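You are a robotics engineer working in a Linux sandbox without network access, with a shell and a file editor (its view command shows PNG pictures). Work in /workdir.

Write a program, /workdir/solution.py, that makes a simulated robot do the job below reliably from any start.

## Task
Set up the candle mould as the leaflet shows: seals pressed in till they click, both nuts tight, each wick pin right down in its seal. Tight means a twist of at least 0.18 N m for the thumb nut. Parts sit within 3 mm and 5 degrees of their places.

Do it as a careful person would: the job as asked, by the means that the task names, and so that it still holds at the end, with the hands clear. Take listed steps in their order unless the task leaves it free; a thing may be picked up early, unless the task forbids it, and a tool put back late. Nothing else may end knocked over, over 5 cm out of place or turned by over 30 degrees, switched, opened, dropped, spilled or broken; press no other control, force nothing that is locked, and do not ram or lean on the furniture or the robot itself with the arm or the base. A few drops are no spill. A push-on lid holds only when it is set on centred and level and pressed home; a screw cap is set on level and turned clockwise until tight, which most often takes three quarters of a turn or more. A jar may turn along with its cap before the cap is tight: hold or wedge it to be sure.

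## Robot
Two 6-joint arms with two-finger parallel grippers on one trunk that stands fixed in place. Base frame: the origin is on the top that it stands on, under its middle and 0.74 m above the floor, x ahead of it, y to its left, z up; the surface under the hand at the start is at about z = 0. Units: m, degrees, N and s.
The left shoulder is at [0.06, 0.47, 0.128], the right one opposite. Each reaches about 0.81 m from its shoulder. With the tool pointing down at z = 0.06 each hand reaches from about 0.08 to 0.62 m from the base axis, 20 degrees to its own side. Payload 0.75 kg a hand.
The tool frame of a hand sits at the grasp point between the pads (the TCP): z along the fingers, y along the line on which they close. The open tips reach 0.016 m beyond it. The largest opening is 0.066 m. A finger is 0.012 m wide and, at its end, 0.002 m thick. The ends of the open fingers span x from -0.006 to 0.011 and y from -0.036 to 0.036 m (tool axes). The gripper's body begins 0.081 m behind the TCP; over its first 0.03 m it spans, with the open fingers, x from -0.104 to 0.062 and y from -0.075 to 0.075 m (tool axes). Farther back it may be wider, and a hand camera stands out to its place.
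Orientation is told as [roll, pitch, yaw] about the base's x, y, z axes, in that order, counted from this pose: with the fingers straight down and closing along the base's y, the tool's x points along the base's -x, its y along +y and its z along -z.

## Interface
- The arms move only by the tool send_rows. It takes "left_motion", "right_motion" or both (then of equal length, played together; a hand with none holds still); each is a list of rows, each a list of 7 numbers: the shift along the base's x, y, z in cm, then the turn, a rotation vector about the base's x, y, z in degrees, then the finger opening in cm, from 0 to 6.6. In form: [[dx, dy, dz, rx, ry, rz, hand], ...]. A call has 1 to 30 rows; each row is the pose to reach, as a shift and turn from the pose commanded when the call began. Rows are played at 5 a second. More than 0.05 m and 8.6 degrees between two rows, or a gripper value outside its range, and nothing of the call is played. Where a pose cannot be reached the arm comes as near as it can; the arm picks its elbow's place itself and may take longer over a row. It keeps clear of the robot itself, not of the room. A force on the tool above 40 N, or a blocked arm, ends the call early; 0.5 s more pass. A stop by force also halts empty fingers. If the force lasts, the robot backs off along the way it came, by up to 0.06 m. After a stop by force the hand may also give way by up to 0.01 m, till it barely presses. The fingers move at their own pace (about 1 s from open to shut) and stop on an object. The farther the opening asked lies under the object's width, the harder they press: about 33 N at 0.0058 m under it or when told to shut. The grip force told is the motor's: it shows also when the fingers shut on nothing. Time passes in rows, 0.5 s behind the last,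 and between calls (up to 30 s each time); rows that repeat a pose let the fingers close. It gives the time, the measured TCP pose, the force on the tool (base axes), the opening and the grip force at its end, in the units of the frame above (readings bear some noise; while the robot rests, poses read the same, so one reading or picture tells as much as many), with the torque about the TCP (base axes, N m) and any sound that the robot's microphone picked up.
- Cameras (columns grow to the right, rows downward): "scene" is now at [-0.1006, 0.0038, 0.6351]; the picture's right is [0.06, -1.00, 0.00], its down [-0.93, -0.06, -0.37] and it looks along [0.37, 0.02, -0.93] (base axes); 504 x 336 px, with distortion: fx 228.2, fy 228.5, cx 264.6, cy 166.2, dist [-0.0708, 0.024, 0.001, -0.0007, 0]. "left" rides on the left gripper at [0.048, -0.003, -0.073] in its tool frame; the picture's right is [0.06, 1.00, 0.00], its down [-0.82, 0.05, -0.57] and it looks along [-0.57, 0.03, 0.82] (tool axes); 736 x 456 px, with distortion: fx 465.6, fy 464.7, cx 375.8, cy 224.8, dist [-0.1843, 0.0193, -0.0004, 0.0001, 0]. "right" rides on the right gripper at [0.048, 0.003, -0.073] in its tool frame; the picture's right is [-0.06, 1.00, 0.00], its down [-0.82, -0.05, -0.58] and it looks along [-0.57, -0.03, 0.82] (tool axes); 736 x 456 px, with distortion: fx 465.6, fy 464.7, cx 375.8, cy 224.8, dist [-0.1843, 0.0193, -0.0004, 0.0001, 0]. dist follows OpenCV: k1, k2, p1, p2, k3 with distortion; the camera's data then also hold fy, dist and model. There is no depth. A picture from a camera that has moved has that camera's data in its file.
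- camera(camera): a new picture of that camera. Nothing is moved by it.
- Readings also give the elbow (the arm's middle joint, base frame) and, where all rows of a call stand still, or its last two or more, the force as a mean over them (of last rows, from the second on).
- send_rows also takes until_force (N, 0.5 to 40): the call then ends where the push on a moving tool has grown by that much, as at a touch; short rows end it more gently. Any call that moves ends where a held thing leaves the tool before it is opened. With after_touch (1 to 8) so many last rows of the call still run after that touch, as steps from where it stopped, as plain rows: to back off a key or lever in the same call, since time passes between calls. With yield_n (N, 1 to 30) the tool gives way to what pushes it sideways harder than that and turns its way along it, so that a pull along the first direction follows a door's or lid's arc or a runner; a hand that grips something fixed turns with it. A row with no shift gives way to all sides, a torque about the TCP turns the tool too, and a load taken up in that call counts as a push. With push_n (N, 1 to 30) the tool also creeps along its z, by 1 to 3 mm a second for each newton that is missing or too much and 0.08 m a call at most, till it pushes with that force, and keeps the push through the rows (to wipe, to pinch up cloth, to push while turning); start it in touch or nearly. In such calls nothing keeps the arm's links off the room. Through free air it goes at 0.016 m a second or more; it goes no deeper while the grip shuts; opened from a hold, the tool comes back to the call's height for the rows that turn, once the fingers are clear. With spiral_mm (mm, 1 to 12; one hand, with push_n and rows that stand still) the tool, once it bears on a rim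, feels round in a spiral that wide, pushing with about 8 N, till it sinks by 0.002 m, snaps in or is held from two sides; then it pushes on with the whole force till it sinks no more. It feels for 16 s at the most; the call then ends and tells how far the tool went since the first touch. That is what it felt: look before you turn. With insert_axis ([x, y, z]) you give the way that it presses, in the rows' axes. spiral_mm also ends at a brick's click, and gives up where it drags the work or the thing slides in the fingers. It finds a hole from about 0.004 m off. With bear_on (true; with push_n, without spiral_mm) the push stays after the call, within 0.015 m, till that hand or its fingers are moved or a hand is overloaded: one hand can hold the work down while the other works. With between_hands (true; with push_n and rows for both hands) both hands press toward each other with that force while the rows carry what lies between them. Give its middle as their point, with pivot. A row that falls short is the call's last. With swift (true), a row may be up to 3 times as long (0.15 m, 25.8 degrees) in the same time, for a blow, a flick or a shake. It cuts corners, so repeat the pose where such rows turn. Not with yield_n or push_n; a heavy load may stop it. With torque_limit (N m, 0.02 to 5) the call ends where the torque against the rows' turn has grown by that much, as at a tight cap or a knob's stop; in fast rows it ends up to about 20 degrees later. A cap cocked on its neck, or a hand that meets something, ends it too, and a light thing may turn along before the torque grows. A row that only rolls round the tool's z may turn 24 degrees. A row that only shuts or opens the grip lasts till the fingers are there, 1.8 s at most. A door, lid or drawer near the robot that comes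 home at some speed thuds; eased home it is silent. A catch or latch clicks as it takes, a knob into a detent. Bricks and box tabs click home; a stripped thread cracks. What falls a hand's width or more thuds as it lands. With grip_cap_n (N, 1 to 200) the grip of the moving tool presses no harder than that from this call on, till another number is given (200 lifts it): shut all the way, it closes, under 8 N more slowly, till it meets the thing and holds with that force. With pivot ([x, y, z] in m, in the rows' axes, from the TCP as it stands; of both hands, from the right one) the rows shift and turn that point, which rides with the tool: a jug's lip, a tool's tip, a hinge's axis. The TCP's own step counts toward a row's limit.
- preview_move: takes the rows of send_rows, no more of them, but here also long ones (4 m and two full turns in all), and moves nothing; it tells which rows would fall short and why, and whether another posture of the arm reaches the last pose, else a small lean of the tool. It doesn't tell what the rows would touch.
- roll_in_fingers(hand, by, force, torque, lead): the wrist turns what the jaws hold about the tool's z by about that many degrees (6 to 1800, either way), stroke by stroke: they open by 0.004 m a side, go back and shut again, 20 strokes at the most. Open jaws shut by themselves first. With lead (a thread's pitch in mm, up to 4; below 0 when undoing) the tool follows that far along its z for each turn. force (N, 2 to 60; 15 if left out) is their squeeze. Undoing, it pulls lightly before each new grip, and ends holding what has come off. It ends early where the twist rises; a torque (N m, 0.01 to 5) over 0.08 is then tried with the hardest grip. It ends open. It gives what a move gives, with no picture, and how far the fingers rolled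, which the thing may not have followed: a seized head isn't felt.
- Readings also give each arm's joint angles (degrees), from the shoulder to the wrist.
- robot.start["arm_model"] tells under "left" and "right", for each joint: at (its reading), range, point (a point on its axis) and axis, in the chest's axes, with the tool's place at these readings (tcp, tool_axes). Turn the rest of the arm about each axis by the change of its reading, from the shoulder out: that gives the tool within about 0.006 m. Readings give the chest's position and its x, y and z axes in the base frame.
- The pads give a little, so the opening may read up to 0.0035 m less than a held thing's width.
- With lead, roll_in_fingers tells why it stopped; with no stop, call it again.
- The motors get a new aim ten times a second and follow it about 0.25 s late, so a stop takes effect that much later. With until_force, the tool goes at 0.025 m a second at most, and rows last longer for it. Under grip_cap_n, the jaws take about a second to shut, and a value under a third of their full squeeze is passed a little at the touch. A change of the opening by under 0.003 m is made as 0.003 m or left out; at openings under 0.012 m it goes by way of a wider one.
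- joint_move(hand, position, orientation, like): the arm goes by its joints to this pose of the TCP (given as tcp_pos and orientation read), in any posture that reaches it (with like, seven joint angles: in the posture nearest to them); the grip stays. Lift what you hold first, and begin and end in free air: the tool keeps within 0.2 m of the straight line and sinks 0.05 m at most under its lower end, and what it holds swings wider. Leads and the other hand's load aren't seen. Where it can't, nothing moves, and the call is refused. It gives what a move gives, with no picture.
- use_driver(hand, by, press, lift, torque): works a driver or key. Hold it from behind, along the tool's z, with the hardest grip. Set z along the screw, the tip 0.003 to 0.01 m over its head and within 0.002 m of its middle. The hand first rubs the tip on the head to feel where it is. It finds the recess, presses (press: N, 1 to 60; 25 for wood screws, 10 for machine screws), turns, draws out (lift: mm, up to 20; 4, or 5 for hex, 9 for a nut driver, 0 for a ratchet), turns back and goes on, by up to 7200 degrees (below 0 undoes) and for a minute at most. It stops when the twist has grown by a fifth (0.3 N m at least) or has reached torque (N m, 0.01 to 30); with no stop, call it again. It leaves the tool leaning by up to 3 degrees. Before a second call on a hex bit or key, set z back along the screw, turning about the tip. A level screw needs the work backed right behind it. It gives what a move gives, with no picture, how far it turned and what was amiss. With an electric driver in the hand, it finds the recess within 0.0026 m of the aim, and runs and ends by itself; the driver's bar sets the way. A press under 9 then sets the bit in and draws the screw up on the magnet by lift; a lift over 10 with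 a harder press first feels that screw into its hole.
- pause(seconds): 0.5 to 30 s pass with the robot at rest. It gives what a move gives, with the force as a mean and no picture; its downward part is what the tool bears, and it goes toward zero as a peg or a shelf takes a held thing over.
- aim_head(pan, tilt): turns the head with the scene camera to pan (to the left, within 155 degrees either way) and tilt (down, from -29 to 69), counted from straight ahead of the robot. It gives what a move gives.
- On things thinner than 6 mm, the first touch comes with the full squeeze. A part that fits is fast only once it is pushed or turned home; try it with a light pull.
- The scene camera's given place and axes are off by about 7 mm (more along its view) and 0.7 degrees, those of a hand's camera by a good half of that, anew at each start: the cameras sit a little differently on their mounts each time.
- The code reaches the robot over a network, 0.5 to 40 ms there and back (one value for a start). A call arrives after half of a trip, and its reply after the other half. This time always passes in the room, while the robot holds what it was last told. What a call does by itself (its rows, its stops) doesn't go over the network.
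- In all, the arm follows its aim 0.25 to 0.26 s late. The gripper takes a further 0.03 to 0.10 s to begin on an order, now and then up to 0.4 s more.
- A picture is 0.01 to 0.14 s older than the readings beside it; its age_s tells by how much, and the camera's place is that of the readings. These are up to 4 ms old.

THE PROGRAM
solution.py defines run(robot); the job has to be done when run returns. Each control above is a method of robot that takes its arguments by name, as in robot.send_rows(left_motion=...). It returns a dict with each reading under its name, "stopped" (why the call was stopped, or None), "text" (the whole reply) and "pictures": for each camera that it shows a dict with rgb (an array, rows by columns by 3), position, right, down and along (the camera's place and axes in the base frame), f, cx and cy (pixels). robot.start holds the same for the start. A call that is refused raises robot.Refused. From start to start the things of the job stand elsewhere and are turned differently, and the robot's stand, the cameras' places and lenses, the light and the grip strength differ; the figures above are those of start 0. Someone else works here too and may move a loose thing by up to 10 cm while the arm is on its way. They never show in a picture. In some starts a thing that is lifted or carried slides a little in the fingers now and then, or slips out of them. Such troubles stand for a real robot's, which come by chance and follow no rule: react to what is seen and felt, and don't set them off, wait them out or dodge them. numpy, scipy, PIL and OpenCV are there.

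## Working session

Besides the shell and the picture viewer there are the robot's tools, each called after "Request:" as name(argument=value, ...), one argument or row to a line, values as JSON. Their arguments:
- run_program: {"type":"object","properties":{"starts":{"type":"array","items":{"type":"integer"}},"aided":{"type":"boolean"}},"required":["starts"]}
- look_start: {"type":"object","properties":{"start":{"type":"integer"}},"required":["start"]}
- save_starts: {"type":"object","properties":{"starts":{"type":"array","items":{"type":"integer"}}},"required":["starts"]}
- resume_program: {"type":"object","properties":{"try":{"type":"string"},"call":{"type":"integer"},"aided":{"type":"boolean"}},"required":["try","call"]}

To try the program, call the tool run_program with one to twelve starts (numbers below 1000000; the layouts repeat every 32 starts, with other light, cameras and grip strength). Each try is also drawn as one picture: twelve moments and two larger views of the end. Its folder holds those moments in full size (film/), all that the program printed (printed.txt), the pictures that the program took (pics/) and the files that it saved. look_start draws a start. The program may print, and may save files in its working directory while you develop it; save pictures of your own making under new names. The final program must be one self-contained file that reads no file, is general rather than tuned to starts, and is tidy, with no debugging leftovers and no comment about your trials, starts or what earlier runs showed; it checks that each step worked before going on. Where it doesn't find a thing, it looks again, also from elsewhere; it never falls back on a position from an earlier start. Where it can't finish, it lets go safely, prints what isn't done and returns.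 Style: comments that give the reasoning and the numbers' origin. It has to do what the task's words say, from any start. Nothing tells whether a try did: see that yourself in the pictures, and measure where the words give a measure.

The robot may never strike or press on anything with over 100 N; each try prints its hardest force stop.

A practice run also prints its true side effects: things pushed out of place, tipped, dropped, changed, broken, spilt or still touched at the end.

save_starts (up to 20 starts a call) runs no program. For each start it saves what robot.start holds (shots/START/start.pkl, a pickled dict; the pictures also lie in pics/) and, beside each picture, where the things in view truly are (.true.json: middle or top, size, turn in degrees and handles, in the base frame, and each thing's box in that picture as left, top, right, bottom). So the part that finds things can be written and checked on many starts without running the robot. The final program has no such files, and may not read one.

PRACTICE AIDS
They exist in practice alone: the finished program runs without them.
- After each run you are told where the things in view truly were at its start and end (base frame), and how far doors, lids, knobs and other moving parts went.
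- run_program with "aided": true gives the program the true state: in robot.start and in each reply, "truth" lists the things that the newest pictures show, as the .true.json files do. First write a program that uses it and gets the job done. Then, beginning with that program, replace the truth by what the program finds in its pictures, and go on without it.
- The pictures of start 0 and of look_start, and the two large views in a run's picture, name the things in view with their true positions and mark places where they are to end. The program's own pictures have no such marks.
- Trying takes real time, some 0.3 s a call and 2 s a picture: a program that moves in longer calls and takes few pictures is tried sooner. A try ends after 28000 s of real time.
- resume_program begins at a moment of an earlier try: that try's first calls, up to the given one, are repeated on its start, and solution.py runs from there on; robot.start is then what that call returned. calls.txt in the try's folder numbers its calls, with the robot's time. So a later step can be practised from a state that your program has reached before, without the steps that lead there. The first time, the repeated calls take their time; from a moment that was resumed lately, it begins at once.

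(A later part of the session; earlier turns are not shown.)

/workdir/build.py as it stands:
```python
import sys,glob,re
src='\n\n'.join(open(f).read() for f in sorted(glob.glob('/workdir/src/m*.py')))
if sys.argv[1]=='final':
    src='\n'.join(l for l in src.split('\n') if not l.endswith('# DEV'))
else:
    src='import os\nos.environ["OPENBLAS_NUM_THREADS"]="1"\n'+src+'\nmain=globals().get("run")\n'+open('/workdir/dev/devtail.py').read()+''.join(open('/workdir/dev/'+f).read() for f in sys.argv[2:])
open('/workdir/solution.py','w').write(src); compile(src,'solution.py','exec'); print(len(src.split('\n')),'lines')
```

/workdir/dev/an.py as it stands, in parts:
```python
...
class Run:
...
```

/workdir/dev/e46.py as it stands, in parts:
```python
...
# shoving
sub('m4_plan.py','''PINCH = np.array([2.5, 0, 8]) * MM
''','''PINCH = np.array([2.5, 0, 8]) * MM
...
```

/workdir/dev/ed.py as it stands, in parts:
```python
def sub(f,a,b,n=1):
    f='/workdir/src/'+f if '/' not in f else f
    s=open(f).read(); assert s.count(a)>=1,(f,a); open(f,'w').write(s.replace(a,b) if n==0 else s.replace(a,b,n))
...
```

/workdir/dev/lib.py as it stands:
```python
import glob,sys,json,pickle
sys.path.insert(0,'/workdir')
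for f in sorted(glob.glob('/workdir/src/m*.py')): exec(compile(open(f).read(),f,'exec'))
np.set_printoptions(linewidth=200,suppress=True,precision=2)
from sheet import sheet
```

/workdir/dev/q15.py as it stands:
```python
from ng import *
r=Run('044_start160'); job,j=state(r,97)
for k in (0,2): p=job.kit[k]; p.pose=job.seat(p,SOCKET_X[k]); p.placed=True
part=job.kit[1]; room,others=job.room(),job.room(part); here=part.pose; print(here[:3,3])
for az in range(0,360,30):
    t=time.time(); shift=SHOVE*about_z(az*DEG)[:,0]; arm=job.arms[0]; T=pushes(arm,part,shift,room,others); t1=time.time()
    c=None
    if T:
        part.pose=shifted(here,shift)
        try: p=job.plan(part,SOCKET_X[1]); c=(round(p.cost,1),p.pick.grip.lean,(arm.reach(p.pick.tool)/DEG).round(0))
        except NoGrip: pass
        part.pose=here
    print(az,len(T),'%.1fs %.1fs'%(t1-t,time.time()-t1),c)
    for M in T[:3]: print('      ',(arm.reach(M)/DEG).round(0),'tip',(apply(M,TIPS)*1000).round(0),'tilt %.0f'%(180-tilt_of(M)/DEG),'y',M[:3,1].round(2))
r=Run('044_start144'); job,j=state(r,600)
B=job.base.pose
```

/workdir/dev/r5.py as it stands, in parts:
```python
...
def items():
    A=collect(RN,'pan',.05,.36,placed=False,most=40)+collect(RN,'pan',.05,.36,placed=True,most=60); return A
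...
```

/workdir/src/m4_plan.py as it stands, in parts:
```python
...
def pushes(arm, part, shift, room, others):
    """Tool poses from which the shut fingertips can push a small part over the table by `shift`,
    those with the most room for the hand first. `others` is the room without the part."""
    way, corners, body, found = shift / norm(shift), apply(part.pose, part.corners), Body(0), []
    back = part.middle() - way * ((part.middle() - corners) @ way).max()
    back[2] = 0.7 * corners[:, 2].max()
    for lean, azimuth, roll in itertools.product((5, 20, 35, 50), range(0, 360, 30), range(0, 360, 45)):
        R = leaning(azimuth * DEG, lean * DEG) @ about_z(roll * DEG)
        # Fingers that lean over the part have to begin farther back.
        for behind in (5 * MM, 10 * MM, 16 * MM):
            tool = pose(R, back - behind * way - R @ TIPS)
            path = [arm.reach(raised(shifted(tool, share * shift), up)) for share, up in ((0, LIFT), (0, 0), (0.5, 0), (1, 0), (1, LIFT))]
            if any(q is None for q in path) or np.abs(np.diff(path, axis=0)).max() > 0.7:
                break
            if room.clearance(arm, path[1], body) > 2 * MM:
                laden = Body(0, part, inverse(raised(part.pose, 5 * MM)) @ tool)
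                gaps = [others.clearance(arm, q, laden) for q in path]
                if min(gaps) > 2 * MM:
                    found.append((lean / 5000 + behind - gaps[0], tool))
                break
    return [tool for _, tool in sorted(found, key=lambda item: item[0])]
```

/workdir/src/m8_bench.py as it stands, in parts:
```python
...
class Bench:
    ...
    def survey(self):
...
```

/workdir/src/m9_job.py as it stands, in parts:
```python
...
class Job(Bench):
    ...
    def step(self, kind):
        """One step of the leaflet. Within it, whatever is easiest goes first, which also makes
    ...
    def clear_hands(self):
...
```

```bash
cd /workdir && cat src/m8_bench.py
```

```text
# ---------------------------------------------------------------------------
# Knowing the table
# ---------------------------------------------------------------------------

# A true fit has a support of 0.6 to 0.9, a chance one about 0.3.
BORNE_OUT = 0.45
# The kinds in the order in which they are searched for: the plainest first.
KINDS = ("pan", "bridge", "seal", "pin", "tube", "nut")


def sizes(*values):
    """Three lengths in millimetres and three angles in degrees, as a twist."""
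    return np.array(values) * ([MM] * 3 + [DEG] * 3)


def fit_parts(view, parts, others, frame, sigma, spread, reaches=(6, 4, 3, 2), favour=0.0):
    """Fits parts as one body, leaving their poses as they are. A coarse search may lock onto
    the wrong one of two parallel edges, so the parts are also tried where they are expected;
    that fit is kept unless the other's support is higher by `favour`."""
    edges = edges_in(view, parts, others)[0]
    wide, *near = (Fit(view, edges, frame, sigma + 1e-6, spread * share, reaches) for share in (1, 0.15)[:1 + spread.any()])
    return near[0] if near and near[0].support + favour > wide.support else wide


class Bench:
    """The robot, and what it knows of the things on the table."""

    def __init__(self, robot):
        self.link = Link(robot)
        self.arms = [Arm(self.link, hand) for hand in SHOULDER]
        self.base, self.leaflet, self.block = Part("base"), Part("leaflet"), Part("block")
        self.kit = [Part(kind, size) for kind in ("seal", "tube") for size in range(3)]
        self.kit += [Part(kind) for kind in ("pan", "bridge", "nut", "nut", "pin", "pin", "pin")]
        self.head_mount, self.neighbours, self.area = np.eye(4), [], None

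    def standing(self, *but):
        return [p for p in [self.base, self.leaflet, self.block] + self.kit
                if p.pose is not None and not p.held and p not in but]

    def mould(self, *but):
        return [p for p in self.standing(*but) if p is self.base or p.placed]

    def room(self, *but, beside=None):
        """A part that has not been found may stand anywhere."""
        floor = max([p.height + 5 * MM for p in self.kit if p.pose is None], default=0)
        other = [arm_balls(arm) for arm in self.arms if beside and arm is not beside]
        return Room(self.standing(*but), self.neighbours + other, floor)

    # ----- getting about

    def drive(self, arm, goal):
        """Straight up out of a tight place, across, and straight down to the joint angles."""
        room, body = self.room(beside=arm), arm.body()
        out, down = room.way_up(arm, arm.q(), body), room.way_up(arm, goal, body)[::-1]
        # At half the pace the arm strays half as far.
        for pace in (1, 0.5):
            corners = room.route(arm, out[-1], down[0], body, MARGIN * pace)
            if corners:
                return arm.move(out[1:] + arm.spaced(corners, pace) + down[1:])
        raise Trouble(f"the {arm.hand} arm has no clear way")

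    def park(self, arm):
        """Straight ahead of its shoulder the arm is clear of the other and of the head's view."""
        q = arm.reach(pose(FINGERS_DOWN, (0.3, SHOULDER[arm.hand][1], 0.32)))
        if np.abs(arm.q() - q).max() > 10 * DEG:
            self.drive(arm, q)

    def make_way_for(self, arm):
        for other in self.arms:
            if other is not arm:
                self.park(other)

    def go(self, arm, goal):
        self.make_way_for(arm)
        self.drive(arm, goal)

    # ----- looking

    def picture(self, camera):
        return self.link.call("camera", camera=camera)["pictures"][camera]

    def look(self, arm):
        view = View(self.picture(arm.hand), arm.tool() @ arm.mount)
        view.block_balls(np.vstack([POLE] + [arm_balls(a)[:10 if a is arm else None] for a in self.arms]))
        hide_fingers(view, arm.tool(), arm.read("opening"))
        view.arm, view.q_read = arm, arm.q_read()
        NOTE("view", arm.hand, view.pose, arm.tool())  # DEV
        return view

    def overview(self):
        picture = self.picture("scene")
        axes = Rotation.from_matrix(np.array([picture[name] for name in ("right", "down", "along")]).T)
        view = View(picture, pose(axes.as_matrix(), picture["position"]) @ self.head_mount, 7 * MM)
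        view.block_balls(np.vstack([POLE] + [arm_balls(arm) for arm in self.arms]))
        NOTE("view", "scene", view.pose, None)  # DEV
        return view

    def vantages(self, arm, target, distance, leans):
        """(joint angles, lean, camera place) from which the arm's camera sees the target a little
        above the middle of its picture, clear of the fingers."""
        room, found = self.room(), []
        ease = np.array([4, 5, 15, 30, 10, 8]) * DEG
        for azimuth, lean in itertools.product(range(0, 360, 20), leans):
            R = leaning(azimuth * DEG, lean * DEG)
            tool = pose(R, target - apply(pose(R) @ arm.mount, distance * np.array([0, -0.15, 1])))
            q, eye = arm.reach(tool), apply(tool, arm.mount[:3, 3])
            if (q is not None and (leeway(arm.hand, q) > ease).all() and room.clearance(arm, q, Body(OPEN)) > 0.025
                    and not hidden(target[None], eye, [self.leaflet]).any()):
                found.append((q, lean, eye))
        return found

    def look_at(self, target, distance, leans, dislike=lambda lean, eye: 0):
        """Takes an empty hand to the vantage that is least disliked and least far to go."""
        options = [(dislike(lean, eye) + 0.3 * norm(q - arm.q()), arm, q)
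                   for arm in self.arms if not arm.load for q, lean, eye in self.vantages(arm, target, distance, leans)]
        if not options:
            return None
        _, arm, q = min(options, key=lambda option: option[0])
        arm.opening = OPEN
        self.go(arm, q)
        return self.look(arm)

    # ----- the first survey

    def find_from_head(self, part):
        """For the big things. The head is turned only if they don't show."""
        for arm in self.arms:
            self.park(arm)
        for pan, tilt in ((0, 58), (15, 50), (-15, 50), (0, 66)):
            self.link.call("aim_head", pan=pan, tilt=tilt)
            view, trial = self.overview(), Part(part.kind)
            view.slack = 12 * MM
            search([trial], [view], [], np.abs(TABLE[..., 1]) < 0.4, 0)
            if trial.pose is not None:
                return trial.pose
        raise Trouble(f"the {part.name} is not to be seen")

    def calibration_poses(self, arm):
        """Vantages on the base, each chosen to tell most about the errors that those before it
        leave open (the joints' offsets and the base's place)."""
        target = apply(self.base.pose, (0, 0, 0.03))
        options = [q for distance in (0.24, 0.3) for q, _, _ in self.vantages(arm, target, distance, range(-60, 21, 15))]
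        noise = sizes(0.5, 0.5, 0.5, 0.15, 0.15, 0.15)[:, None]
        rows = [np.c_[jacobian(arm.shoulder, q, target), np.eye(6)[:, [0, 1, 5]]] / noise for q in options]
        known = np.diag(np.array([2 * DEG] * 6 + [0.01, 0.01, 2 * DEG]) ** -2)
        while options:
            k = int(np.argmax([np.linalg.slogdet(known + J.T @ J)[1] for J in rows]))
            known = known + rows[k].T @ rows.pop(k)
            yield options.pop(k)

    def calibrate_on(self, views):
        """Fits the base in each view, first from afar (the hands may be 4 cm and 12 degrees off
        their readings), then closely. Returns the sightings that agree."""
        passes = ([(sizes(40, 40, 0, 0, 0, 12), (16, 12, 9)), (np.zeros(6), (12, 8, 6, 4))],
                  [(sizes(8, 8, 0, 0, 0, 2), (9, 6, 4, 3))], [(np.zeros(6), (4, 3, 2, 2))])
        for stages in passes:
            sightings = []
            for view in views:
                seen = copy.copy(self.base)
                for spread, reaches in stages:
                    fit = fit_parts(view, [seen], [], seen.pose, sizes(20, 20, 20, 3, 3, 3), spread, reaches)
                    seen.pose = fit.motion @ seen.pose
                if fit.count > 60:
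                    sightings.append(Sighting(view.arm, view.q_read, inverse(view.pose) @ seen.pose, fit))
            self.base.pose = calibrate(self.arms, sightings, self.base.pose)
            for view in views:
                view.pose = view.arm.tool(view.q_read + view.arm.offset) @ view.arm.mount
        NOTE("calibration", [(s.arm.hand, s.misfit, s.support) for s in sightings], [(a.offset, a.shoulder, a.mount) for a in self.arms], self.base.pose)  # DEV
        return [s for s in sightings if s.misfit < 2.5 and s.support > BORNE_OUT]

    def calibrate_arms(self):
        """Five good views an arm put the hands within about 0.5 mm and 0.15 degrees."""
        views, agreeing, poses = [], [], {arm: self.calibration_poses(arm) for arm in self.arms}
        for _ in range(4):
            lacking = {arm: 5 - sum(s.arm is arm for s in agreeing) for arm in self.arms}
            if max(lacking.values()) <= 0:
                return views
            for arm in self.arms:
                for q in itertools.islice(poses[arm], max(lacking[arm], 0)):
                    self.go(arm, q)
                    views.append(self.look(arm))
            agreeing = self.calibrate_on(views)
        if min(sum(s.arm is arm for s in agreeing) for arm in self.arms) < 4:
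            raise Trouble("the views of the base do not agree")
        return views

    def survey(self):
        start = self.link.latest
        for arm in self.arms:
            arm.take_charge()
        for arm in self.arms:
            self.park(arm)
            fit_mount(arm, [(start["pictures"][arm.hand], start[f"{arm.hand}_opening"]),
                            (self.picture(arm.hand), arm.read("opening"))])
        self.leaflet.pose = self.find_from_head(self.leaflet)
        self.base.pose = self.find_from_head(self.base)
        # The kit is laid out within half a metre of the base. Beyond that, on the right, stands
        # other work, which is kept clear of as a block 11 cm high.
        x, y = self.base.pose[:2, 3]
        self.area = (np.abs(TABLE[..., 0] - x) < 0.36) & (np.abs(TABLE[..., 1] - y) < 0.53)
        for foot in SHOULDER.values():
            self.area &= np.linalg.norm(TABLE[..., :2] - foot[:2], axis=2) > 0.11
        self.area &= np.linalg.norm(TABLE - (-0.02, 0, 0), axis=2) > 0.06
        self.neighbours = [Box((-200, 300), (-800, -515), (0, 110)).balls(0.02) + (x, y, 0, 0)]
        views = self.calibrate_arms()

        # The base, now well known, shows how the head's camera sits on its mount.
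        for arm in self.arms:
            self.park(arm)
        view = self.overview()
        fit = fit_parts(view, [self.base], [], view.pose, sizes(7, 7, 12, 0.7, 0.7, 0.7), sizes(25, 25, 0, 0, 0, 0))
        if fit.support > BORNE_OUT:
            self.head_mount = inverse(twist(fit.x))
            view.pose = view.pose @ self.head_mount
            self.leaflet.pose = appraise(self.leaflet, self.leaflet.pose, [view], [])[2]
        self.find(self.kit, views + [view], self.area)

        # The pins' block is the colour of the table; it lies under them.
        pins = np.array([p.pose[:2, 3] for p in self.kit if p.kind == "pin"])
        along = np.linalg.svd(pins - pins.mean(0))[2][0]
        self.block.pose = upright(*pins.mean(0), np.arctan2(along[1], along[0]))

    # ----- finding things

    def blind_spot(self, views, area, visited):
        """The middle of the largest part of the area that no view shows well."""
        behind = apply(inverse(self.leaflet.pose), TABLE)
        area = area & ((behind[..., 1] < -0.02) | (np.abs(behind[..., 0]) > 0.22))
        for foot in (*SHOULDER.values(), (-0.12, 0)):
            area = area & (np.linalg.norm(TABLE[..., :2] - foot[:2], axis=2) > 0.13)
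        lack = cv2.blur(area * np.exp(-2 * plan_view(views, "red", 0.04, [self.leaflet])[1]), (61, 61)) * area
        for spot in visited:
            lack *= np.linalg.norm(TABLE - spot * (1, 1, 0), axis=2) > 0.1
        return TABLE[np.unravel_index(lack.argmax(), lack.shape)] + 0.04 * UP

    def find(self, parts, views, area, fallen=False):
        """Searches the views, and looks at likely and ill-seen places till the parts are found."""
        visited = []
        while True:
            hints = []
            for kind in KINDS:
                wanted = [p for p in parts if p.kind == kind and p.pose is None]
                if wanted:
                    known = self.standing(*[self.block] * (kind == "pin"))
                    hints += search(wanted, views, known, area, 0.5, 1 + len(visited), fallen)
            missing = [p.name for p in parts if p.pose is None]
            NOTE("find", missing, hints, [(p.name, p.pose) for p in self.standing()])  # DEV
            if not missing:
                return
            if len(visited) == 14:
                raise Lost(f"not found: {', '.join(missing)}")
            hints = [h for h in hints if all(norm(h - spot) > 0.04 for spot in visited)]
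            visited.append(hints[0] if hints else self.blind_spot(views, area, visited))
            # At a lean of -35 degrees the camera looks straight down.
            view = self.look_at(visited[-1], 0.36, range(-55, 6, 10), lambda lean, eye: abs(lean + 30) / 15)
            views = views + [view] * (view is not None)

    def find_again(self, part):
        """Only new pictures count for a thing that has been moved or dropped."""
        last, part.pose = (self.base if part.pose is None else part).middle(), None
        for arm in self.arms:
            self.park(arm)
        views = [self.overview(), self.look_at(last * (1, 1, 0), 0.36, range(-55, 6, 10), lambda lean, eye: abs(lean + 30) / 15)]
        near = np.linalg.norm(TABLE[..., :2] - last[:2], axis=2) < 0.15
        self.find([part], [view for view in views if view], self.area | near, fallen=True)
        if part.kind in ("seal", "nut") and not lying(part.pose):
            self.tell_way_up(part)

    def tell_way_up(self, part):
        """From above, a seal or a nut looks much the same upside down; at a slant it doesn't."""
        target, others = part.middle(), self.standing(part)
        view = self.look_at(target, 0.22, range(-15, 26, 10),
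                            lambda lean, eye: abs(lean - 5) / 12 + 5 * hidden(target[None], eye, others, 12 * MM)[0])
        ways = [appraise(part, upright(*target[:2]) @ part.resting(tilt), [view], others) for tilt in (0, 180) if view]
        NOTE("way up", [way[:2] for way in ways])  # DEV
        support, _, at = max(ways, key=lambda way: way[0], default=(0, 0, None))
        if support > BORNE_OUT:
            part.pose = at

    def find_below(self, pin):
        """A pin that has left the fingers over a hole may have stayed in it at any height. Returns
        its pose if so. The look goes across the row of holes, to keep the other pins aside."""
        target, row, found = apply(pin.pose, 0.08 * UP), self.base.pose[:3, 0], [(0, None)]
        view = self.look_at(target, 0.28, range(-5, 26, 10), lambda lean, eye: abs(lean - 10) / 15 + 20 * abs((eye - target) @ row))
        for height in np.arange(pin.pose[2, 3], 0, -16 * MM) if view else ():
            seen = copy.copy(pin)
            seen.pose = upright(*pin.pose[:2, 3], 0, height)
            fit = fit_parts(view, [seen], self.standing(pin), pose(p=apply(seen.pose, pin.mark)), sizes(3, 3, 8, 2, 2, 0),
                            sizes(8, 8, 10, 0, 0, 0))
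            NOTE("below", height, fit.support, fit.count, fit.x)  # DEV
            found.append((fit.support, shifted(seen.pose, fit.x[:3])))
        support, at = max(found, key=lambda item: item[0])
        return at if support > BORNE_OUT + 0.1 else None

    def shift_mould(self, motion):
        for part in self.mould():
            part.pose = motion @ part.pose

    def view_mould(self, but=None, apart_from=None):
        """Looks at the mould from 0.26 m, broadside and at a slant if it can, and brings its place up
        to date; a part in doubt is left out of that if the rest shows well enough. Returns the
        view and how it shows the mould displaced, or None if it doesn't show it there."""
        def dislike(lean, eye):
            side = apply(inverse(self.base.pose), eye)
            again = 0 if apart_from is None else 3 * (norm(eye - apart_from.pose[:3, 3]) < 0.1)
            return ((lean - 5) / 18) ** 2 + 1.5 * abs(side[0]) / norm(side[:2]) + again

        height = max(p.pose[2, 3] + p.height * (p is not self.base) for p in self.mould())
        view = self.look_at(apply(self.base.pose, (0, 0, height / 2)), 0.26 + height / 3, range(-25, 26, 10), dislike)
        if view is None:
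            raise Trouble("no hand can look at the mould")
        for parts in (self.mould(but), self.mould()):
            # Under the pan, little shows of the base but the two edges of its front, which look alike.
            fit = fit_parts(view, parts, self.standing(), self.base.pose, sizes(5, 5, 1, 0.1, 0.1, 3), sizes(10, 10, 0, 0, 0, 4),
                            favour=0.15 * (but is not None and but.kind == "pan"))
            NOTE("mould", fit.x, fit.support, fit.count)  # DEV
            if fit.support > BORNE_OUT:
                break
        else:
            return view, None
        # A shift under a millimetre is more likely the arm's error than the mould's.
        share = 1 if norm(fit.x[:2]) + 0.1 * abs(fit.x[5]) > 1.2 * MM else 0.3
        moved = self.base.pose @ twist(share * fit.x * (1, 1, 0, 0, 0, 1)) @ inverse(self.base.pose)
        self.shift_mould(moved)
        return view, fit.motion @ inverse(moved)

    def find_mould(self):
        found = self.find_from_head(self.base)
        self.shift_mould(found @ inverse(self.base.pose))
        if self.view_mould()[1] is None:
            raise Trouble("the mould is not where the head's camera showed it")
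```

```bash
cd /workdir && cat dev/ng.py | head -60; cat dev/ed.py; cat src/m3_arm.py
```

```text
# reproduce 'no grip' cases
from an import *
import time
def state(r,i):
    class R: start={}
    job=Job(R); job.allowed=lambda s:True
    f=[n for n in r.notes if n[1]=='find' and n[0]<=i and not n[2]][-1]
    for name,at in f[4]: next(p for p in [job.base,job.leaflet,job.block]+job.kit if p.name==name and p.pose is None).pose=at
    cal=[n for n in r.notes if n[1]=='calibration'][-1]
    for a,(o,s,m) in zip(job.arms,cal[3]): a.offset,a.shoulder,a.mount=o,s,m
    x,y=job.base.pose[:2,3]; job.area=(np.abs(TABLE[..., 0] - x) < 0.36) & (np.abs(TABLE[..., 1] - y) < 0.53); job.neighbours=[Box((-200, 300), (-800, -515), (0, 110)).balls(0.02) + (x, y, 0, 0)]
    return job,f[0]
if __name__=='__main__':
  for name in sys.argv[1:]:
    r=Run(name); last=None
    for n in r.notes:
        if n[1]=='trouble' and 'no grip' in n[2] and n[2]!=last:
            last=n[2]; i=n[0]; job,j=state(r,i)
            prev=[e[0] for e in r.log[j+1:i+1]]
            print(name,i,n[2],'since find',j,collections.Counter(prev))
            for p in job.standing(): print('    ',p.name,(apply(p.pose,p.mark)*1000).round(0),'tilt %.0f'%(tilt_of(p.pose)/DEG),'head %.0f'%(np.arctan2(p.pose[1,2],p.pose[0,2])/DEG) if lying(p.pose) else 'yaw %.0f'%(yaw_of(p.pose)/DEG))
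def sub(f,a,b,n=1):
    f='/workdir/src/'+f if '/' not in f else f
    s=open(f).read(); assert s.count(a)>=1,(f,a); open(f,'w').write(s.replace(a,b) if n==0 else s.replace(a,b,n))
def between(f,a,b,new):
    """replaces from the start of a up to (not including) b"""
    f='/workdir/src/'+f if '/' not in f else f
    s=open(f).read(); i=s.index(a); j=len(s) if b is None else s.index(b,i+1); open(f,'w').write(s[:i]+new+s[j:])
# ---------------------------------------------------------------------------
# Moving an arm
# ---------------------------------------------------------------------------

# Joint stiffness in N m per radian, from the torque read against the lag while pressing.
STIFFNESS = np.array([80, 240, 240, 60, 80, 25])
ROLL = np.eye(6)[5]
# The controller passes over changes of aim under about 2 mm and half a degree, so a fine step
# is made in rows of (share of the step, roll in degrees): the roll makes it take note of each.
FINE_STEP = ((0.25, 1.5), (0.5, -1.5), (0.75, 1.5), (1, -1.5), (1, 0), (1, 0))


def dead_band(shoulder, q):
    """How far a joint's aim has to lie from the joint before it moves down (row 0) or up
    (row 1). The band's middle and width grow with the weight on the joint; the factors
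    (degrees, degrees per N m) were fitted to slow steps all over the workspace."""
    points, axes, tool = skeleton(shoulder, q)
    masses = [(1, 0.79, (points[1] + 2 * points[2]) / 3),
              (2, 0.73, points[2] + 0.62 * (points[4] - points[2])),
              (4, 0.72, apply(tool, (-0.007, 0, -0.104)))]
    load = sum((np.arange(6) <= last) * (axes * np.cross(centre - points, (0, 0, -9.81 * mass))).sum(1)
               for last, mass, centre in masses)
    middle = -load * (0, 0.145, 0.135, 0.65, 0.25, 0)
    half = (0.14, 0.19, 0.08, 0.1, 0.16, 0.1) + np.abs(load) * (0, 0.087, 0.09, 0, 0, 0)
    return np.array([middle - half, middle + half]) * DEG


class Arm:
    """All poses and joint angles here are true ones: readings plus the offsets found by
    calibration. Only `aim`, the pose last commanded, is in the controller's terms."""

    def __init__(self, link, hand):
        self.link, self.hand = link, hand
        self.nominal = self.shoulder = pose(p=SHOULDER[hand])
        self.offset = np.zeros(6)
        self.opening = OPEN
        self.aim = None
        self.mount = self.mount_by_fingers = self.mount_information = None
        # The part in the fingers, the grip it was taken with, and the tool's pose in its frame.
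        self.load = self.grip = self.grasp = None

    def body(self):
        if self.load:
            return Body(self.grip.width, self.load, self.grasp)
        return Body(max(self.opening, self.read("opening")))

    def read(self, name):
        return self.link.latest[f"{self.hand}_{name}"]

    def q_read(self):
        R = Rotation.from_euler("xyz", self.read("orientation"), degrees=True).as_matrix()
        return joints_for(self.nominal, pose(R @ FINGERS_DOWN, self.read("tcp_pos")))

    def q(self):
        return self.q_read() + self.offset

    def tool(self, q=None):
        return forward(self.shoulder, self.q() if q is None else q)

    def reach(self, M):
        """Joint angles for a tool pose, or None if they are out of range."""
        q = joints_for(self.shoulder, M)
        return q if q is not None and leeway(self.hand, q - self.offset).min() > 0 else None

    def band(self, q):
        return dead_band(self.shoulder, q)

    def take_charge(self, q=None):
        """Rows count from the commanded pose, which no reading tells. A joint move sets it."""
        q = self.q() if q is None else q
        aim = q - self.offset + self.band(q).mean(0)
        M = forward(self.nominal, aim)
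        angles = Rotation.from_matrix(M[:3, :3] @ FINGERS_DOWN).as_euler("xyz", degrees=True)
        self.link.call("joint_move", hand=self.hand, position=M[:3, 3].tolist(),
                       orientation=angles.tolist())
        self.aim = aim

    def rows(self, start, aims):
        """Past half a circle the rotation vector has to grow on, or the wrist would swing back."""
        rows, turn = [], np.zeros(3)
        for aim in aims:
            shift, short = np.split(gap(forward(self.nominal, start), forward(self.nominal, aim)), 2)
            long = short * (1 - 2 * np.pi / max(norm(short), 1e-9))
            turn = short if norm(short - turn) <= norm(long - turn) else long
            rows.append([*(shift * 100).tolist(), *(turn / DEG).tolist(), self.opening * 100])
        return {f"{self.hand}_motion": rows}

    def allows(self, q):
        """Asks the controller whether it would let the arm come down to q."""
        start, goal = self.q_read(), q - self.offset
        above = np.r_[goal[0], np.array([-10, 90, 0, 100]) * DEG, goal[5]]
        aims = [*np.linspace(start, above, 6)[1:], *np.linspace(above, goal, 5)[1:]]
        reply = self.link.call("preview_move", **self.rows(start if self.aim is None else self.aim, aims))
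        short_rows, _, reason = reply.get(f"{self.hand} hand would fall short", "").partition("(")
        # q is within the joints' ranges, so a joint at its end only means that the preview took a wrong turn.
        return str(len(aims)) not in short_rows or "at its end" in reason

    def play(self, aims, **options):
        """Sends joint aims as rows. Returns False if the robot did not get through them."""
        if self.aim is None:
            # The last call was cut short, which leaves the command about where the arm is.
            start = self.q_read()
        else:
            start = self.aim
        # send_rows refuses steps over 5 cm or 8.6 degrees (24 for a pure roll); those are split.
        steps = []
        for a, b in zip([start] + aims, aims):
            d = gap(forward(self.nominal, a), forward(self.nominal, b))
            widest = 23 * DEG if np.allclose(a[:5], b[:5]) else 8 * DEG
            n = int(max(norm(d[:3]) / 0.047, norm(d[3:]) / widest)) + 1
            steps += [a + (b - a) * k / n for k in range(1, n + 1)]
        # Twenty rows turn less than half a circle, within which rotation vectors blend well.
        for k in range(0, len(steps), 20):
            reply = self.link.call("send_rows", **self.rows(start, steps[k:k + 20]), **options)
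            if reply["stopped"] or any("out of reach" in key for key in reply):
                self.aim = None
                return False
            start = steps[k:k + 20][-1]
        if self.aim is not None:
            self.aim = start
        return True

    def lag(self):
        return self.band(self.q()).mean(0) if self.aim is None else self.aim - self.q_read()

    def aims_for(self, path, push=None):
        """Each joint's aim leads it along the path by the edge of its dead band. push holds a
        joint torque for each row, which is made by aiming beyond."""
        here = self.q()
        lag = np.clip(self.lag(), *self.band(here))
        heading, aims = np.zeros(6), []
        for k, q in enumerate(path):
            moving = np.abs(q - here) > 0.03 * DEG
            heading = np.where(moving, np.sign(q - here), heading)
            here = np.where(moving, q, here)
            spring = 0 if push is None else push[k] / STIFFNESS
            side = np.where(np.abs(spring) > 0.05 * DEG, np.sign(spring), heading)
            low, high = self.band(q)
            aims.append(q - self.offset + spring + np.where(side > 0, high, np.where(side < 0, low, lag)))
        return aims

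    def follow(self, path, push=None, hold=1):
        """Goes through the joint angles in path, one a row."""
        aims = self.aims_for(path, push)
        return self.play(aims + aims[-1:] * hold)

    def move(self, path):
        """follow in free air."""
        if not self.follow(path):
            raise Trouble(f"the {self.hand} arm was stopped")
        if self.aim is None:
            self.take_charge(path[-1])

    def spaced(self, corners, pace=1.0):
        """Rows along a polyline in joint space, easing in and out at each corner. At full pace
        a row is 4 cm or 7 degrees, just within the limits of send_rows."""
        path = []
        for a, b in zip(corners, corners[1:]):
            s = np.linspace(0, 1, 25)
            poses = [self.tool(a + t * (b - a)) for t in s]
            steps = [gap(m, n) for m, n in zip(poses, poses[1:])]
            cost = np.cumsum([0] + [max(norm(d[:3]) / 0.04, norm(d[3:]) / (7 * DEG), 1e-9) for d in steps]) / pace
            n = int(np.ceil(cost[-1])) + 1
            rate = np.minimum(np.minimum(np.arange(n) + 1, n - np.arange(n)) / 2, 1)
            path += [a + t * (b - a) for t in np.interp(np.cumsum(rate) / rate.sum() * cost[-1], cost, s)]
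        return path

    def line(self, goal, step, start=None):
        """Joint angles along the straight way to a tool pose, `step` metres apart."""
        start = self.tool() if start is None else start
        d = gap(start, goal)
        n = int(max(norm(d[:3]) / step, norm(d[3:]) / (5 * DEG))) + 1
        path = [joints_for(self.shoulder, nudged(start, d * k / n)) for k in range(1, n + 1)]
        if any(q is None for q in path):
            raise Trouble(f"out of the {self.hand} arm's reach")
        return path

    def glide(self, goal, step=10 * MM):
        self.move(self.line(goal, step))

    def ease(self, goal):
        """Goes straight up or down a centimetre at a time, which is a force of under 20 N if
        the held part sticks. Returns False if it does."""
        way = goal[2, 3] - self.tool()[2, 3]
        while abs(way) > 10 * MM:
            self.glide(raised(goal, np.sign(way) * 10 * MM - way), 4 * MM)
            way, before = goal[2, 3] - self.tool()[2, 3], way
            self.link.note("ease", self.hand, before / MM, way / MM, self.read("force"))  # DEV
            if abs(way) > abs(before) - 2.5 * MM:
                return False
        self.glide(goal, 4 * MM)
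        return True

    def settle(self, goal, spot, within, lever=0.04):
        """Brings a spot, given in the tool frame, to where it is at the goal pose. Height matters
        less, and a turn counts as at the end of the lever. Small steps are made without the
        shoulder, which has the most friction. Each step scatters by about a millimetre, so from
        the third on twice the miss will do."""
        weight = np.array([1, 1, 0.3, lever, lever, lever])
        for k in itertools.count():
            q, now = self.q(), self.tool()
            at = apply(now, spot)
            miss = np.r_[apply(goal, spot) - at, gap(now, goal)[3:]] * weight
            if k == 8 or max(norm(miss[:2]), abs(miss[2]), norm(miss[3:])) < within * (1 + (k > 2)):
                self.link.note("settle", self.hand, k, miss / weight)  # DEV
                return
            J = jacobian(self.shoulder, q, at) * weight[:, None]
            for used in (np.arange(6) != 1, np.ones(6)):
                step = np.linalg.solve((J * used).T @ (J * used) + 1e-5 * np.eye(6), (J * used).T @ miss)
                if norm(miss - J @ step) < 0.7 * within:
                    break
            if self.aim is None:
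                self.take_charge()
            # At rest in free air the aim lies within the dead band; a record of it that doesn't is off.
            self.aim = self.q_read() + np.clip(self.lag(), *self.band(q))
            change = self.aims_for([q + step])[0] - self.aim
            if not self.play([self.aim + share * change + roll * DEG * ROLL for share, roll in FINE_STEP]):
                raise Trouble(f"the {self.hand} arm was stopped")

    def press(self, goal, force, step=2 * MM, hold=2):
        """Goes straight to goal and there builds up a force (a vector, N) by aiming beyond it
        as far as the soft joints yield under that force, so that it has no sideways part."""
        path = self.line(goal, step)
        torque = jacobian(self.shoulder, path[-1])[:3].T @ force
        ramp = int(norm(force) / 4) + 1
        push = [0 * torque] * len(path) + [torque * k / ramp for k in range(1, ramp + 1)]
        return self.follow(path + path[-1:] * ramp, push, hold)

    def roll(self, angle, **options):
        """Turns the last joint alone, clockwise as the hand looks if positive, in calls of less
        than half a circle. The other joints are aimed at the middles of their dead bands, or the
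        roll would shake them on. Returns False if the turn was stopped."""
        if self.aim is None:
            self.take_charge()
        start, pieces = np.r_[(self.q_read() + self.band(self.q()).mean(0))[:5], self.aim[5]], int(abs(angle) / (161 * DEG)) + 1
        first = [start + np.clip(angle, -6 * DEG, 6 * DEG) * ROLL] * bool(abs(angle) > 6 * DEG)
        for piece in range(pieces):
            if not self.play(first * (piece == 0) + [start + angle * (piece + 1) / pieces * ROLL] * 2, **options):
                self.take_charge()
                return False
        return True

    def set_fingers(self, opening, **options):
        self.opening = float(np.clip(opening, 0, OPEN))
        aim = self.q_read() if self.aim is None else self.aim
        self.play([aim] * 2, **options)


class Link:
    """The robot, with the newest readings kept at hand."""

    def __init__(self, robot):
        self.robot, self.latest, self.sounds = robot, robot.start, []
        self.note = getattr(robot, "note", lambda *a: None)  # DEV

    def call(self, name, **arguments):
        try:
            reply = getattr(self.robot, name)(**arguments)
        except self.robot.Refused as refusal:
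            raise Trouble(f"{name} was refused: {refusal}") from refusal
        if "left_tcp_pos" in reply:
            self.latest = reply
        if reply.get("heard"):
            self.sounds.append(reply["heard"])
        return reply
```

```bash
cd /workdir && python3 - <<'E'
import sys; sys.path.insert(0,'dev')
from ed import *
sub('m4_plan.py','itertools.product((5, 20, 35, 50), range(0, 360, 30), range(0, 360, 45))','itertools.product((5, 25, 40, 50, 60), range(0, 360, 15), range(0, 360, 30))')
E
python3 build.py dev && cd dev && time python3 q15.py
```

```text
2559 lines
[ 0.    0.34 -0.  ]
0 0 1.0s 0.0s None
30 0 0.7s 0.0s None
60 0 0.7s 0.0s None
90 0 0.7s 0.0s None
120 0 0.7s 0.0s None
150 1 0.6s 0.6s None
       [-64.   8. 142. -26.  76.  73.] tip [ 24. 329.  19.] tilt 50 y [ 0.56 -0.32 -0.77]
180 4 0.7s 2.1s (np.float64(10.7), 60, array([-76.,   9., 151., -45.,  73., 164.]))
       [-62.   7. 144. -25.  76.  45.] tip [ 28. 342.  19.] tilt 50 y [ 0.73  0.15 -0.66]
       [-62.   6. 144. -25.  76.  74.] tip [ 28. 342.  19.] tilt 50 y [ 0.56 -0.32 -0.77]
       [-62.   7. 144. -25.  76.  15.] tip [ 28. 342.  19.] tilt 50 y [ 0.71  0.59 -0.38]
210 6 0.7s 0.5s (np.float64(6.1), -50, array([-74.,   1., 153., -48.,  65., -25.]))
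       [-61.   5. 147. -24.  75.  45.] tip [ 24. 355.  19.] tilt 50 y [ 0.73  0.15 -0.66]
       [-60.   5. 147. -24.  75.  76.] tip [ 29. 358.  19.] tilt 50 y [ 0.56 -0.32 -0.77]
       [ -59.    4.  147.  -23.   75. -104.] tip [ 29. 358.  19.] tilt 50 y [-0.56  0.32  0.77]
240 2 0.8s 0.5s (np.float64(4.5), -50, array([-73.,   6., 145., -42.,  69., -25.]))
       [ -60.    2.  151.  -24.   74. -104.] tip [ 17. 369.  19.] tilt 50 y [-0.56  0.32  0.77]
       [ -60.    2.  151.  -24.   74. -134.] tip [ 17. 369.  19.] tilt 50 y [-0.73 -0.15  0.66]
270 0 0.7s 0.0s None
300 0 0.8s 0.0s None
330 0 0.9s 0.0s None
real	0m13.922s
user	0m13.862s
sys	0m0.216s
```

```bash
cd /workdir && cat > dev/x20.py <<'E'

def main(robot):
    job=Job(robot)
    try:
        job.survey(); job.step("seal")
    except Trouble as t: print('stopped',t)
    job.clear_hands()
E
python3 build.py dev x20.py
```

```text
2566 lines
```

Request:
run_program(
  starts=[160],
)

```text
start 160: the program ran to its end; ended at 278 s after 112 calls; force stops 0; side effects: none; picture: runs/047_start160/film.png
truly, at the start (base frame, m): small mould tube middle [0.332, 0.099, 0.038], turned -56.0 degrees; medium mould tube middle [0.269, 0.177, 0.038], turned 49.0 degrees; large mould tube middle [0.505, 0.273, 0.038], turned 147.0 degrees; pouring pan middle [0.03, -0.262, 0.011], turned -29.0 degrees; wick bridge middle [0.176, -0.35, 0.008], turned -90.0 degrees; wick pin middle [0.336, 0.284, 0.072], turned -90.0 degrees; wick pin middle [0.336, 0.24, 0.072], turned -90.0 degrees; wick pin middle [0.336, 0.194, 0.072], turned -90.0 degrees; small seal middle [0.06, 0.167, 0.014], turned 89.0 degrees; medium seal middle [-0.003, 0.341, 0.014], turned -164.0 degrees; large seal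 middle [0.156, 0.136, 0.014], turned -25.0 degrees; thumb nut middle [0.299, -0.17, 0.008], turned 157.0 degrees; thumb nut middle [0.275, -0.352, 0.008], turned 80.0 degrees; amber pane middle [0.285, -0.56, 0.044], turned 0.0 degrees; amber pane middle [0.285, -0.608, 0.044], turned 0.0 degrees; mould leaflet middle [0.484, -0.054, 0.133], turned -95.0 degrees
truly, at the end (base frame, m): small mould tube middle [0.332, 0.099, 0.038], turned -56.0 degrees; medium mould tube middle [0.269, 0.177, 0.038], turned 49.0 degrees; large mould tube middle [0.505, 0.273, 0.038], turned 147.0 degrees; pouring pan middle [0.03, -0.262, 0.011], turned -29.0 degrees; wick bridge middle [0.176, -0.35, 0.008], turned -90.0 degrees; wick pin middle [0.336, 0.284, 0.072], turned -90.0 degrees; wick pin middle [0.336, 0.24, 0.072], turned -90.0 degrees; wick pin middle [0.336, 0.194, 0.072], turned -90.0 degrees; small seal middle [0.205, 0.026, 0.029], turned 63.0 degrees; medium seal middle [-0.003, 0.341, 0.014], turned -164.0 degrees; large seal middle [0.205, -0.08, 0.029], turned -20.0 degrees; thumb nut middle [0.299, -0.17, 0.008], turned 157.0 degrees; thumb nut middle [0.275, -0.352, 0.008], turned 80.0 degrees; amber pane middle [0.285, -0.56, 0.044], turned 0.0 degrees; amber pane middle [0.285, -0.608, 0.044], turned 0.0 degrees; grooved post middle [0.155, -0.561, 0.055], turned 90.0 degrees
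medium seal: no grip gets the medium seal to its seat
medium seal: no grip gets the medium seal to its seat
medium seal: no grip gets the medium seal to its seat
stopped the medium seal can't be got at
real 697 cpu 85 calls 113
```

```bash
cd /workdir; cat runs/047_start160/trace.txt; cd dev; python3 - <<'E'
from an import *
r=Run('047_start160')
for i,e in enumerate(r.log):
    if i>78:
        print(i,e[0],{k:v for k,v in e[2].items() if 'short' in k or 'refus' in k or 'posture' in k or 'lean' in k})
E
```

```text
50 ('plan', 'small seal', np.float64(1.9112323605532198), True, 'left', -30) cpu 43
77 ('plan', 'large seal', np.float64(0.34283961372664307), True, 'left', 20) cpu 49
102 ('trouble', 'no grip gets the medium seal to its seat') cpu 53
102 ('trouble', 'no grip gets the medium seal to its seat') cpu 54
102 ('trouble', 'no grip gets the medium seal to its seat') cpu 55
79 camera {}
80 send_rows {}
81 send_rows {}
82 send_rows {}
83 send_rows {}
84 send_rows {}
85 camera {}
86 send_rows {}
87 send_rows {}
88 send_rows {}
89 send_rows {}
90 send_rows {}
91 send_rows {}
92 send_rows {}
93 send_rows {}
94 send_rows {}
95 send_rows {}
96 send_rows {}
97 send_rows {}
98 send_rows {}
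99 send_rows {}
100 send_rows {}
101 send_rows {}
102 camera {}
103 send_rows {}
104 send_rows {}
105 preview_move {'left hand would fall short': "row 9 (row 9: the arm would meet the robot's body; short by 0.027 m and 6.0 degrees; no clear posture reaches the last pose from here)"}
106 preview_move {'left hand would fall short': "row 9 (row 9: the arm would meet the robot's body; short by 0.017 m and 4.0 degrees; no clear posture reaches the last pose from here; it does with the tool turned by [9.0, 9.0, -8.0] degrees about the base axes)"}
107 preview_move {'left hand would fall short': "row 9 (row 9: the arm would meet the robot's body; short by 0.027 m and 6.0 degrees; no clear posture reaches the last pose from here; it does with the tool turned by [15.0, 20.0, -17.0] degrees about the base axes)"}
108 preview_move {'left hand would fall short': "row 9 (row 9: the arm would meet the robot's body; short by 0.009 m and 2.0 degrees; no clear posture reaches the last pose from here; it does with the tool turned by [8.0, 9.0, -10.0] degrees about the base axes)"}
109 preview_move {}
110 preview_move {}
111 preview_move {'left hand would fall short': "row 9 (row 9: the arm would meet the robot's body; short by 0.042 m and 7.0 degrees; no clear posture reaches the last pose from here)"}
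112 preview_move {'left hand would fall short': "row 9 (row 9: the arm would meet the robot's body; short by 0.022 m and 4.0 degrees; no clear posture reaches the last pose from here)"}
```

```bash
cd /workdir/dev; python3 - <<'E'
from an import *
r=Run('047_start160')
for i,e in enumerate(r.log):
    if i>104:
        print(i,e[0],np.round(e[1]['left_motion'][-1],1),{k:v for k,v in e[2].items() if not k.startswith(('left_','right_','chest','head'))})
print([n[:3] for n in r.notes if n[0]>100])
E
tail -15 ../runs/047_start160/calls.txt | cut -c1-200
```

```text
105 preview_move [ -33.9  -13.3  -28.5 -105.4   19.2 -168.2    5. ] {'stopped': None, 'left hand would fall short': "row 9 (row 9: the arm would meet the robot's body; short by 0.027 m and 6.0 degrees; no clear posture reaches the last pose from here)", 'pictures': {}}
106 preview_move [-32.9 -15.8 -28.9   5.8  50.5 -11.4   5. ] {'stopped': None, 'left hand would fall short': "row 9 (row 9: the arm would meet the robot's body; short by 0.017 m and 4.0 degrees; no clear posture reaches the last pose from here; it does with the tool turned by [9.0, 9.0, -8.0] degrees about the base axes)", 'pictures': {}}
107 preview_move [ -33.3  -15.8  -28.5  -83.8    2.4 -164.6    5. ] {'stopped': None, 'left hand would fall short': "row 9 (row 9: the arm would meet the robot's body; short by 0.027 m and 6.0 degrees; no clear posture reaches the last pose from here; it does with the tool turned by [15.0, 20.0, -17.0] degrees about the base axes)", 'pictures': {}}
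108 preview_move [ -33.1  -16.   -28.5 -103.    13.3 -164.4    5. ] {'stopped': None, 'left hand would fall short': "row 9 (row 9: the arm would meet the robot's body; short by 0.009 m and 2.0 degrees; no clear posture reaches the last pose from here; it does with the tool turned by [8.0, 9.0, -10.0] degrees about the base axes)", 'pictures': {}}
109 preview_move [-30.9 -17.9 -28.9   8.4  50.3 -17.    5. ] {'stopped': None, 'every row is in reach': '', 'pictures': {}}
110 preview_move [ -7.2 -48.9 -27.5  -0.9  50.3   3.7   5. ] {'stopped': None, 'every row is in reach': '', 'pictures': {}}
111 preview_move [-26.3 -10.6 -28.8  48.4  27.4  55.1   5. ] {'stopped': None, 'left hand would fall short': "row 9 (row 9: the arm would meet the robot's body; short by 0.042 m and 7.0 degrees; no clear posture reaches the last pose from here)", 'pictures': {}}
112 preview_move [-26.4 -10.6 -28.7  57.5  15.6  82.6   5. ] {'stopped': None, 'left hand would fall short': "row 9 (row 9: the arm would meet the robot's body; short by 0.022 m and 4.0 degrees; no clear posture reaches the last pose from here)", 'pictures': {}}
[(102, 'view', 'right'), (102, 'mould', array([-0.,  0.,  0.,  0.,  0.,  0.])), (102, 'seated', 'large seal'), (102, 'trouble', 'no grip gets the medium seal to its seat'), (102, 'trouble', 'no grip gets the medium seal to its seat'), (102, 'trouble', 'no grip gets the medium seal to its seat')]
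98 224.9 s send_rows
99 229.7 s send_rows
100 234.4 s send_rows
101 236.5 s send_rows
102 236.6 s camera
103 259.8 s send_rows
104 262.0 s send_rows
105 262.0 s preview_move
106 264.7 s preview_move
107 264.8 s preview_move
108 264.8 s preview_move
109 266.4 s preview_move
110 266.5 s preview_move
111 277.8 s preview_move
112 277.9 s preview_move
```

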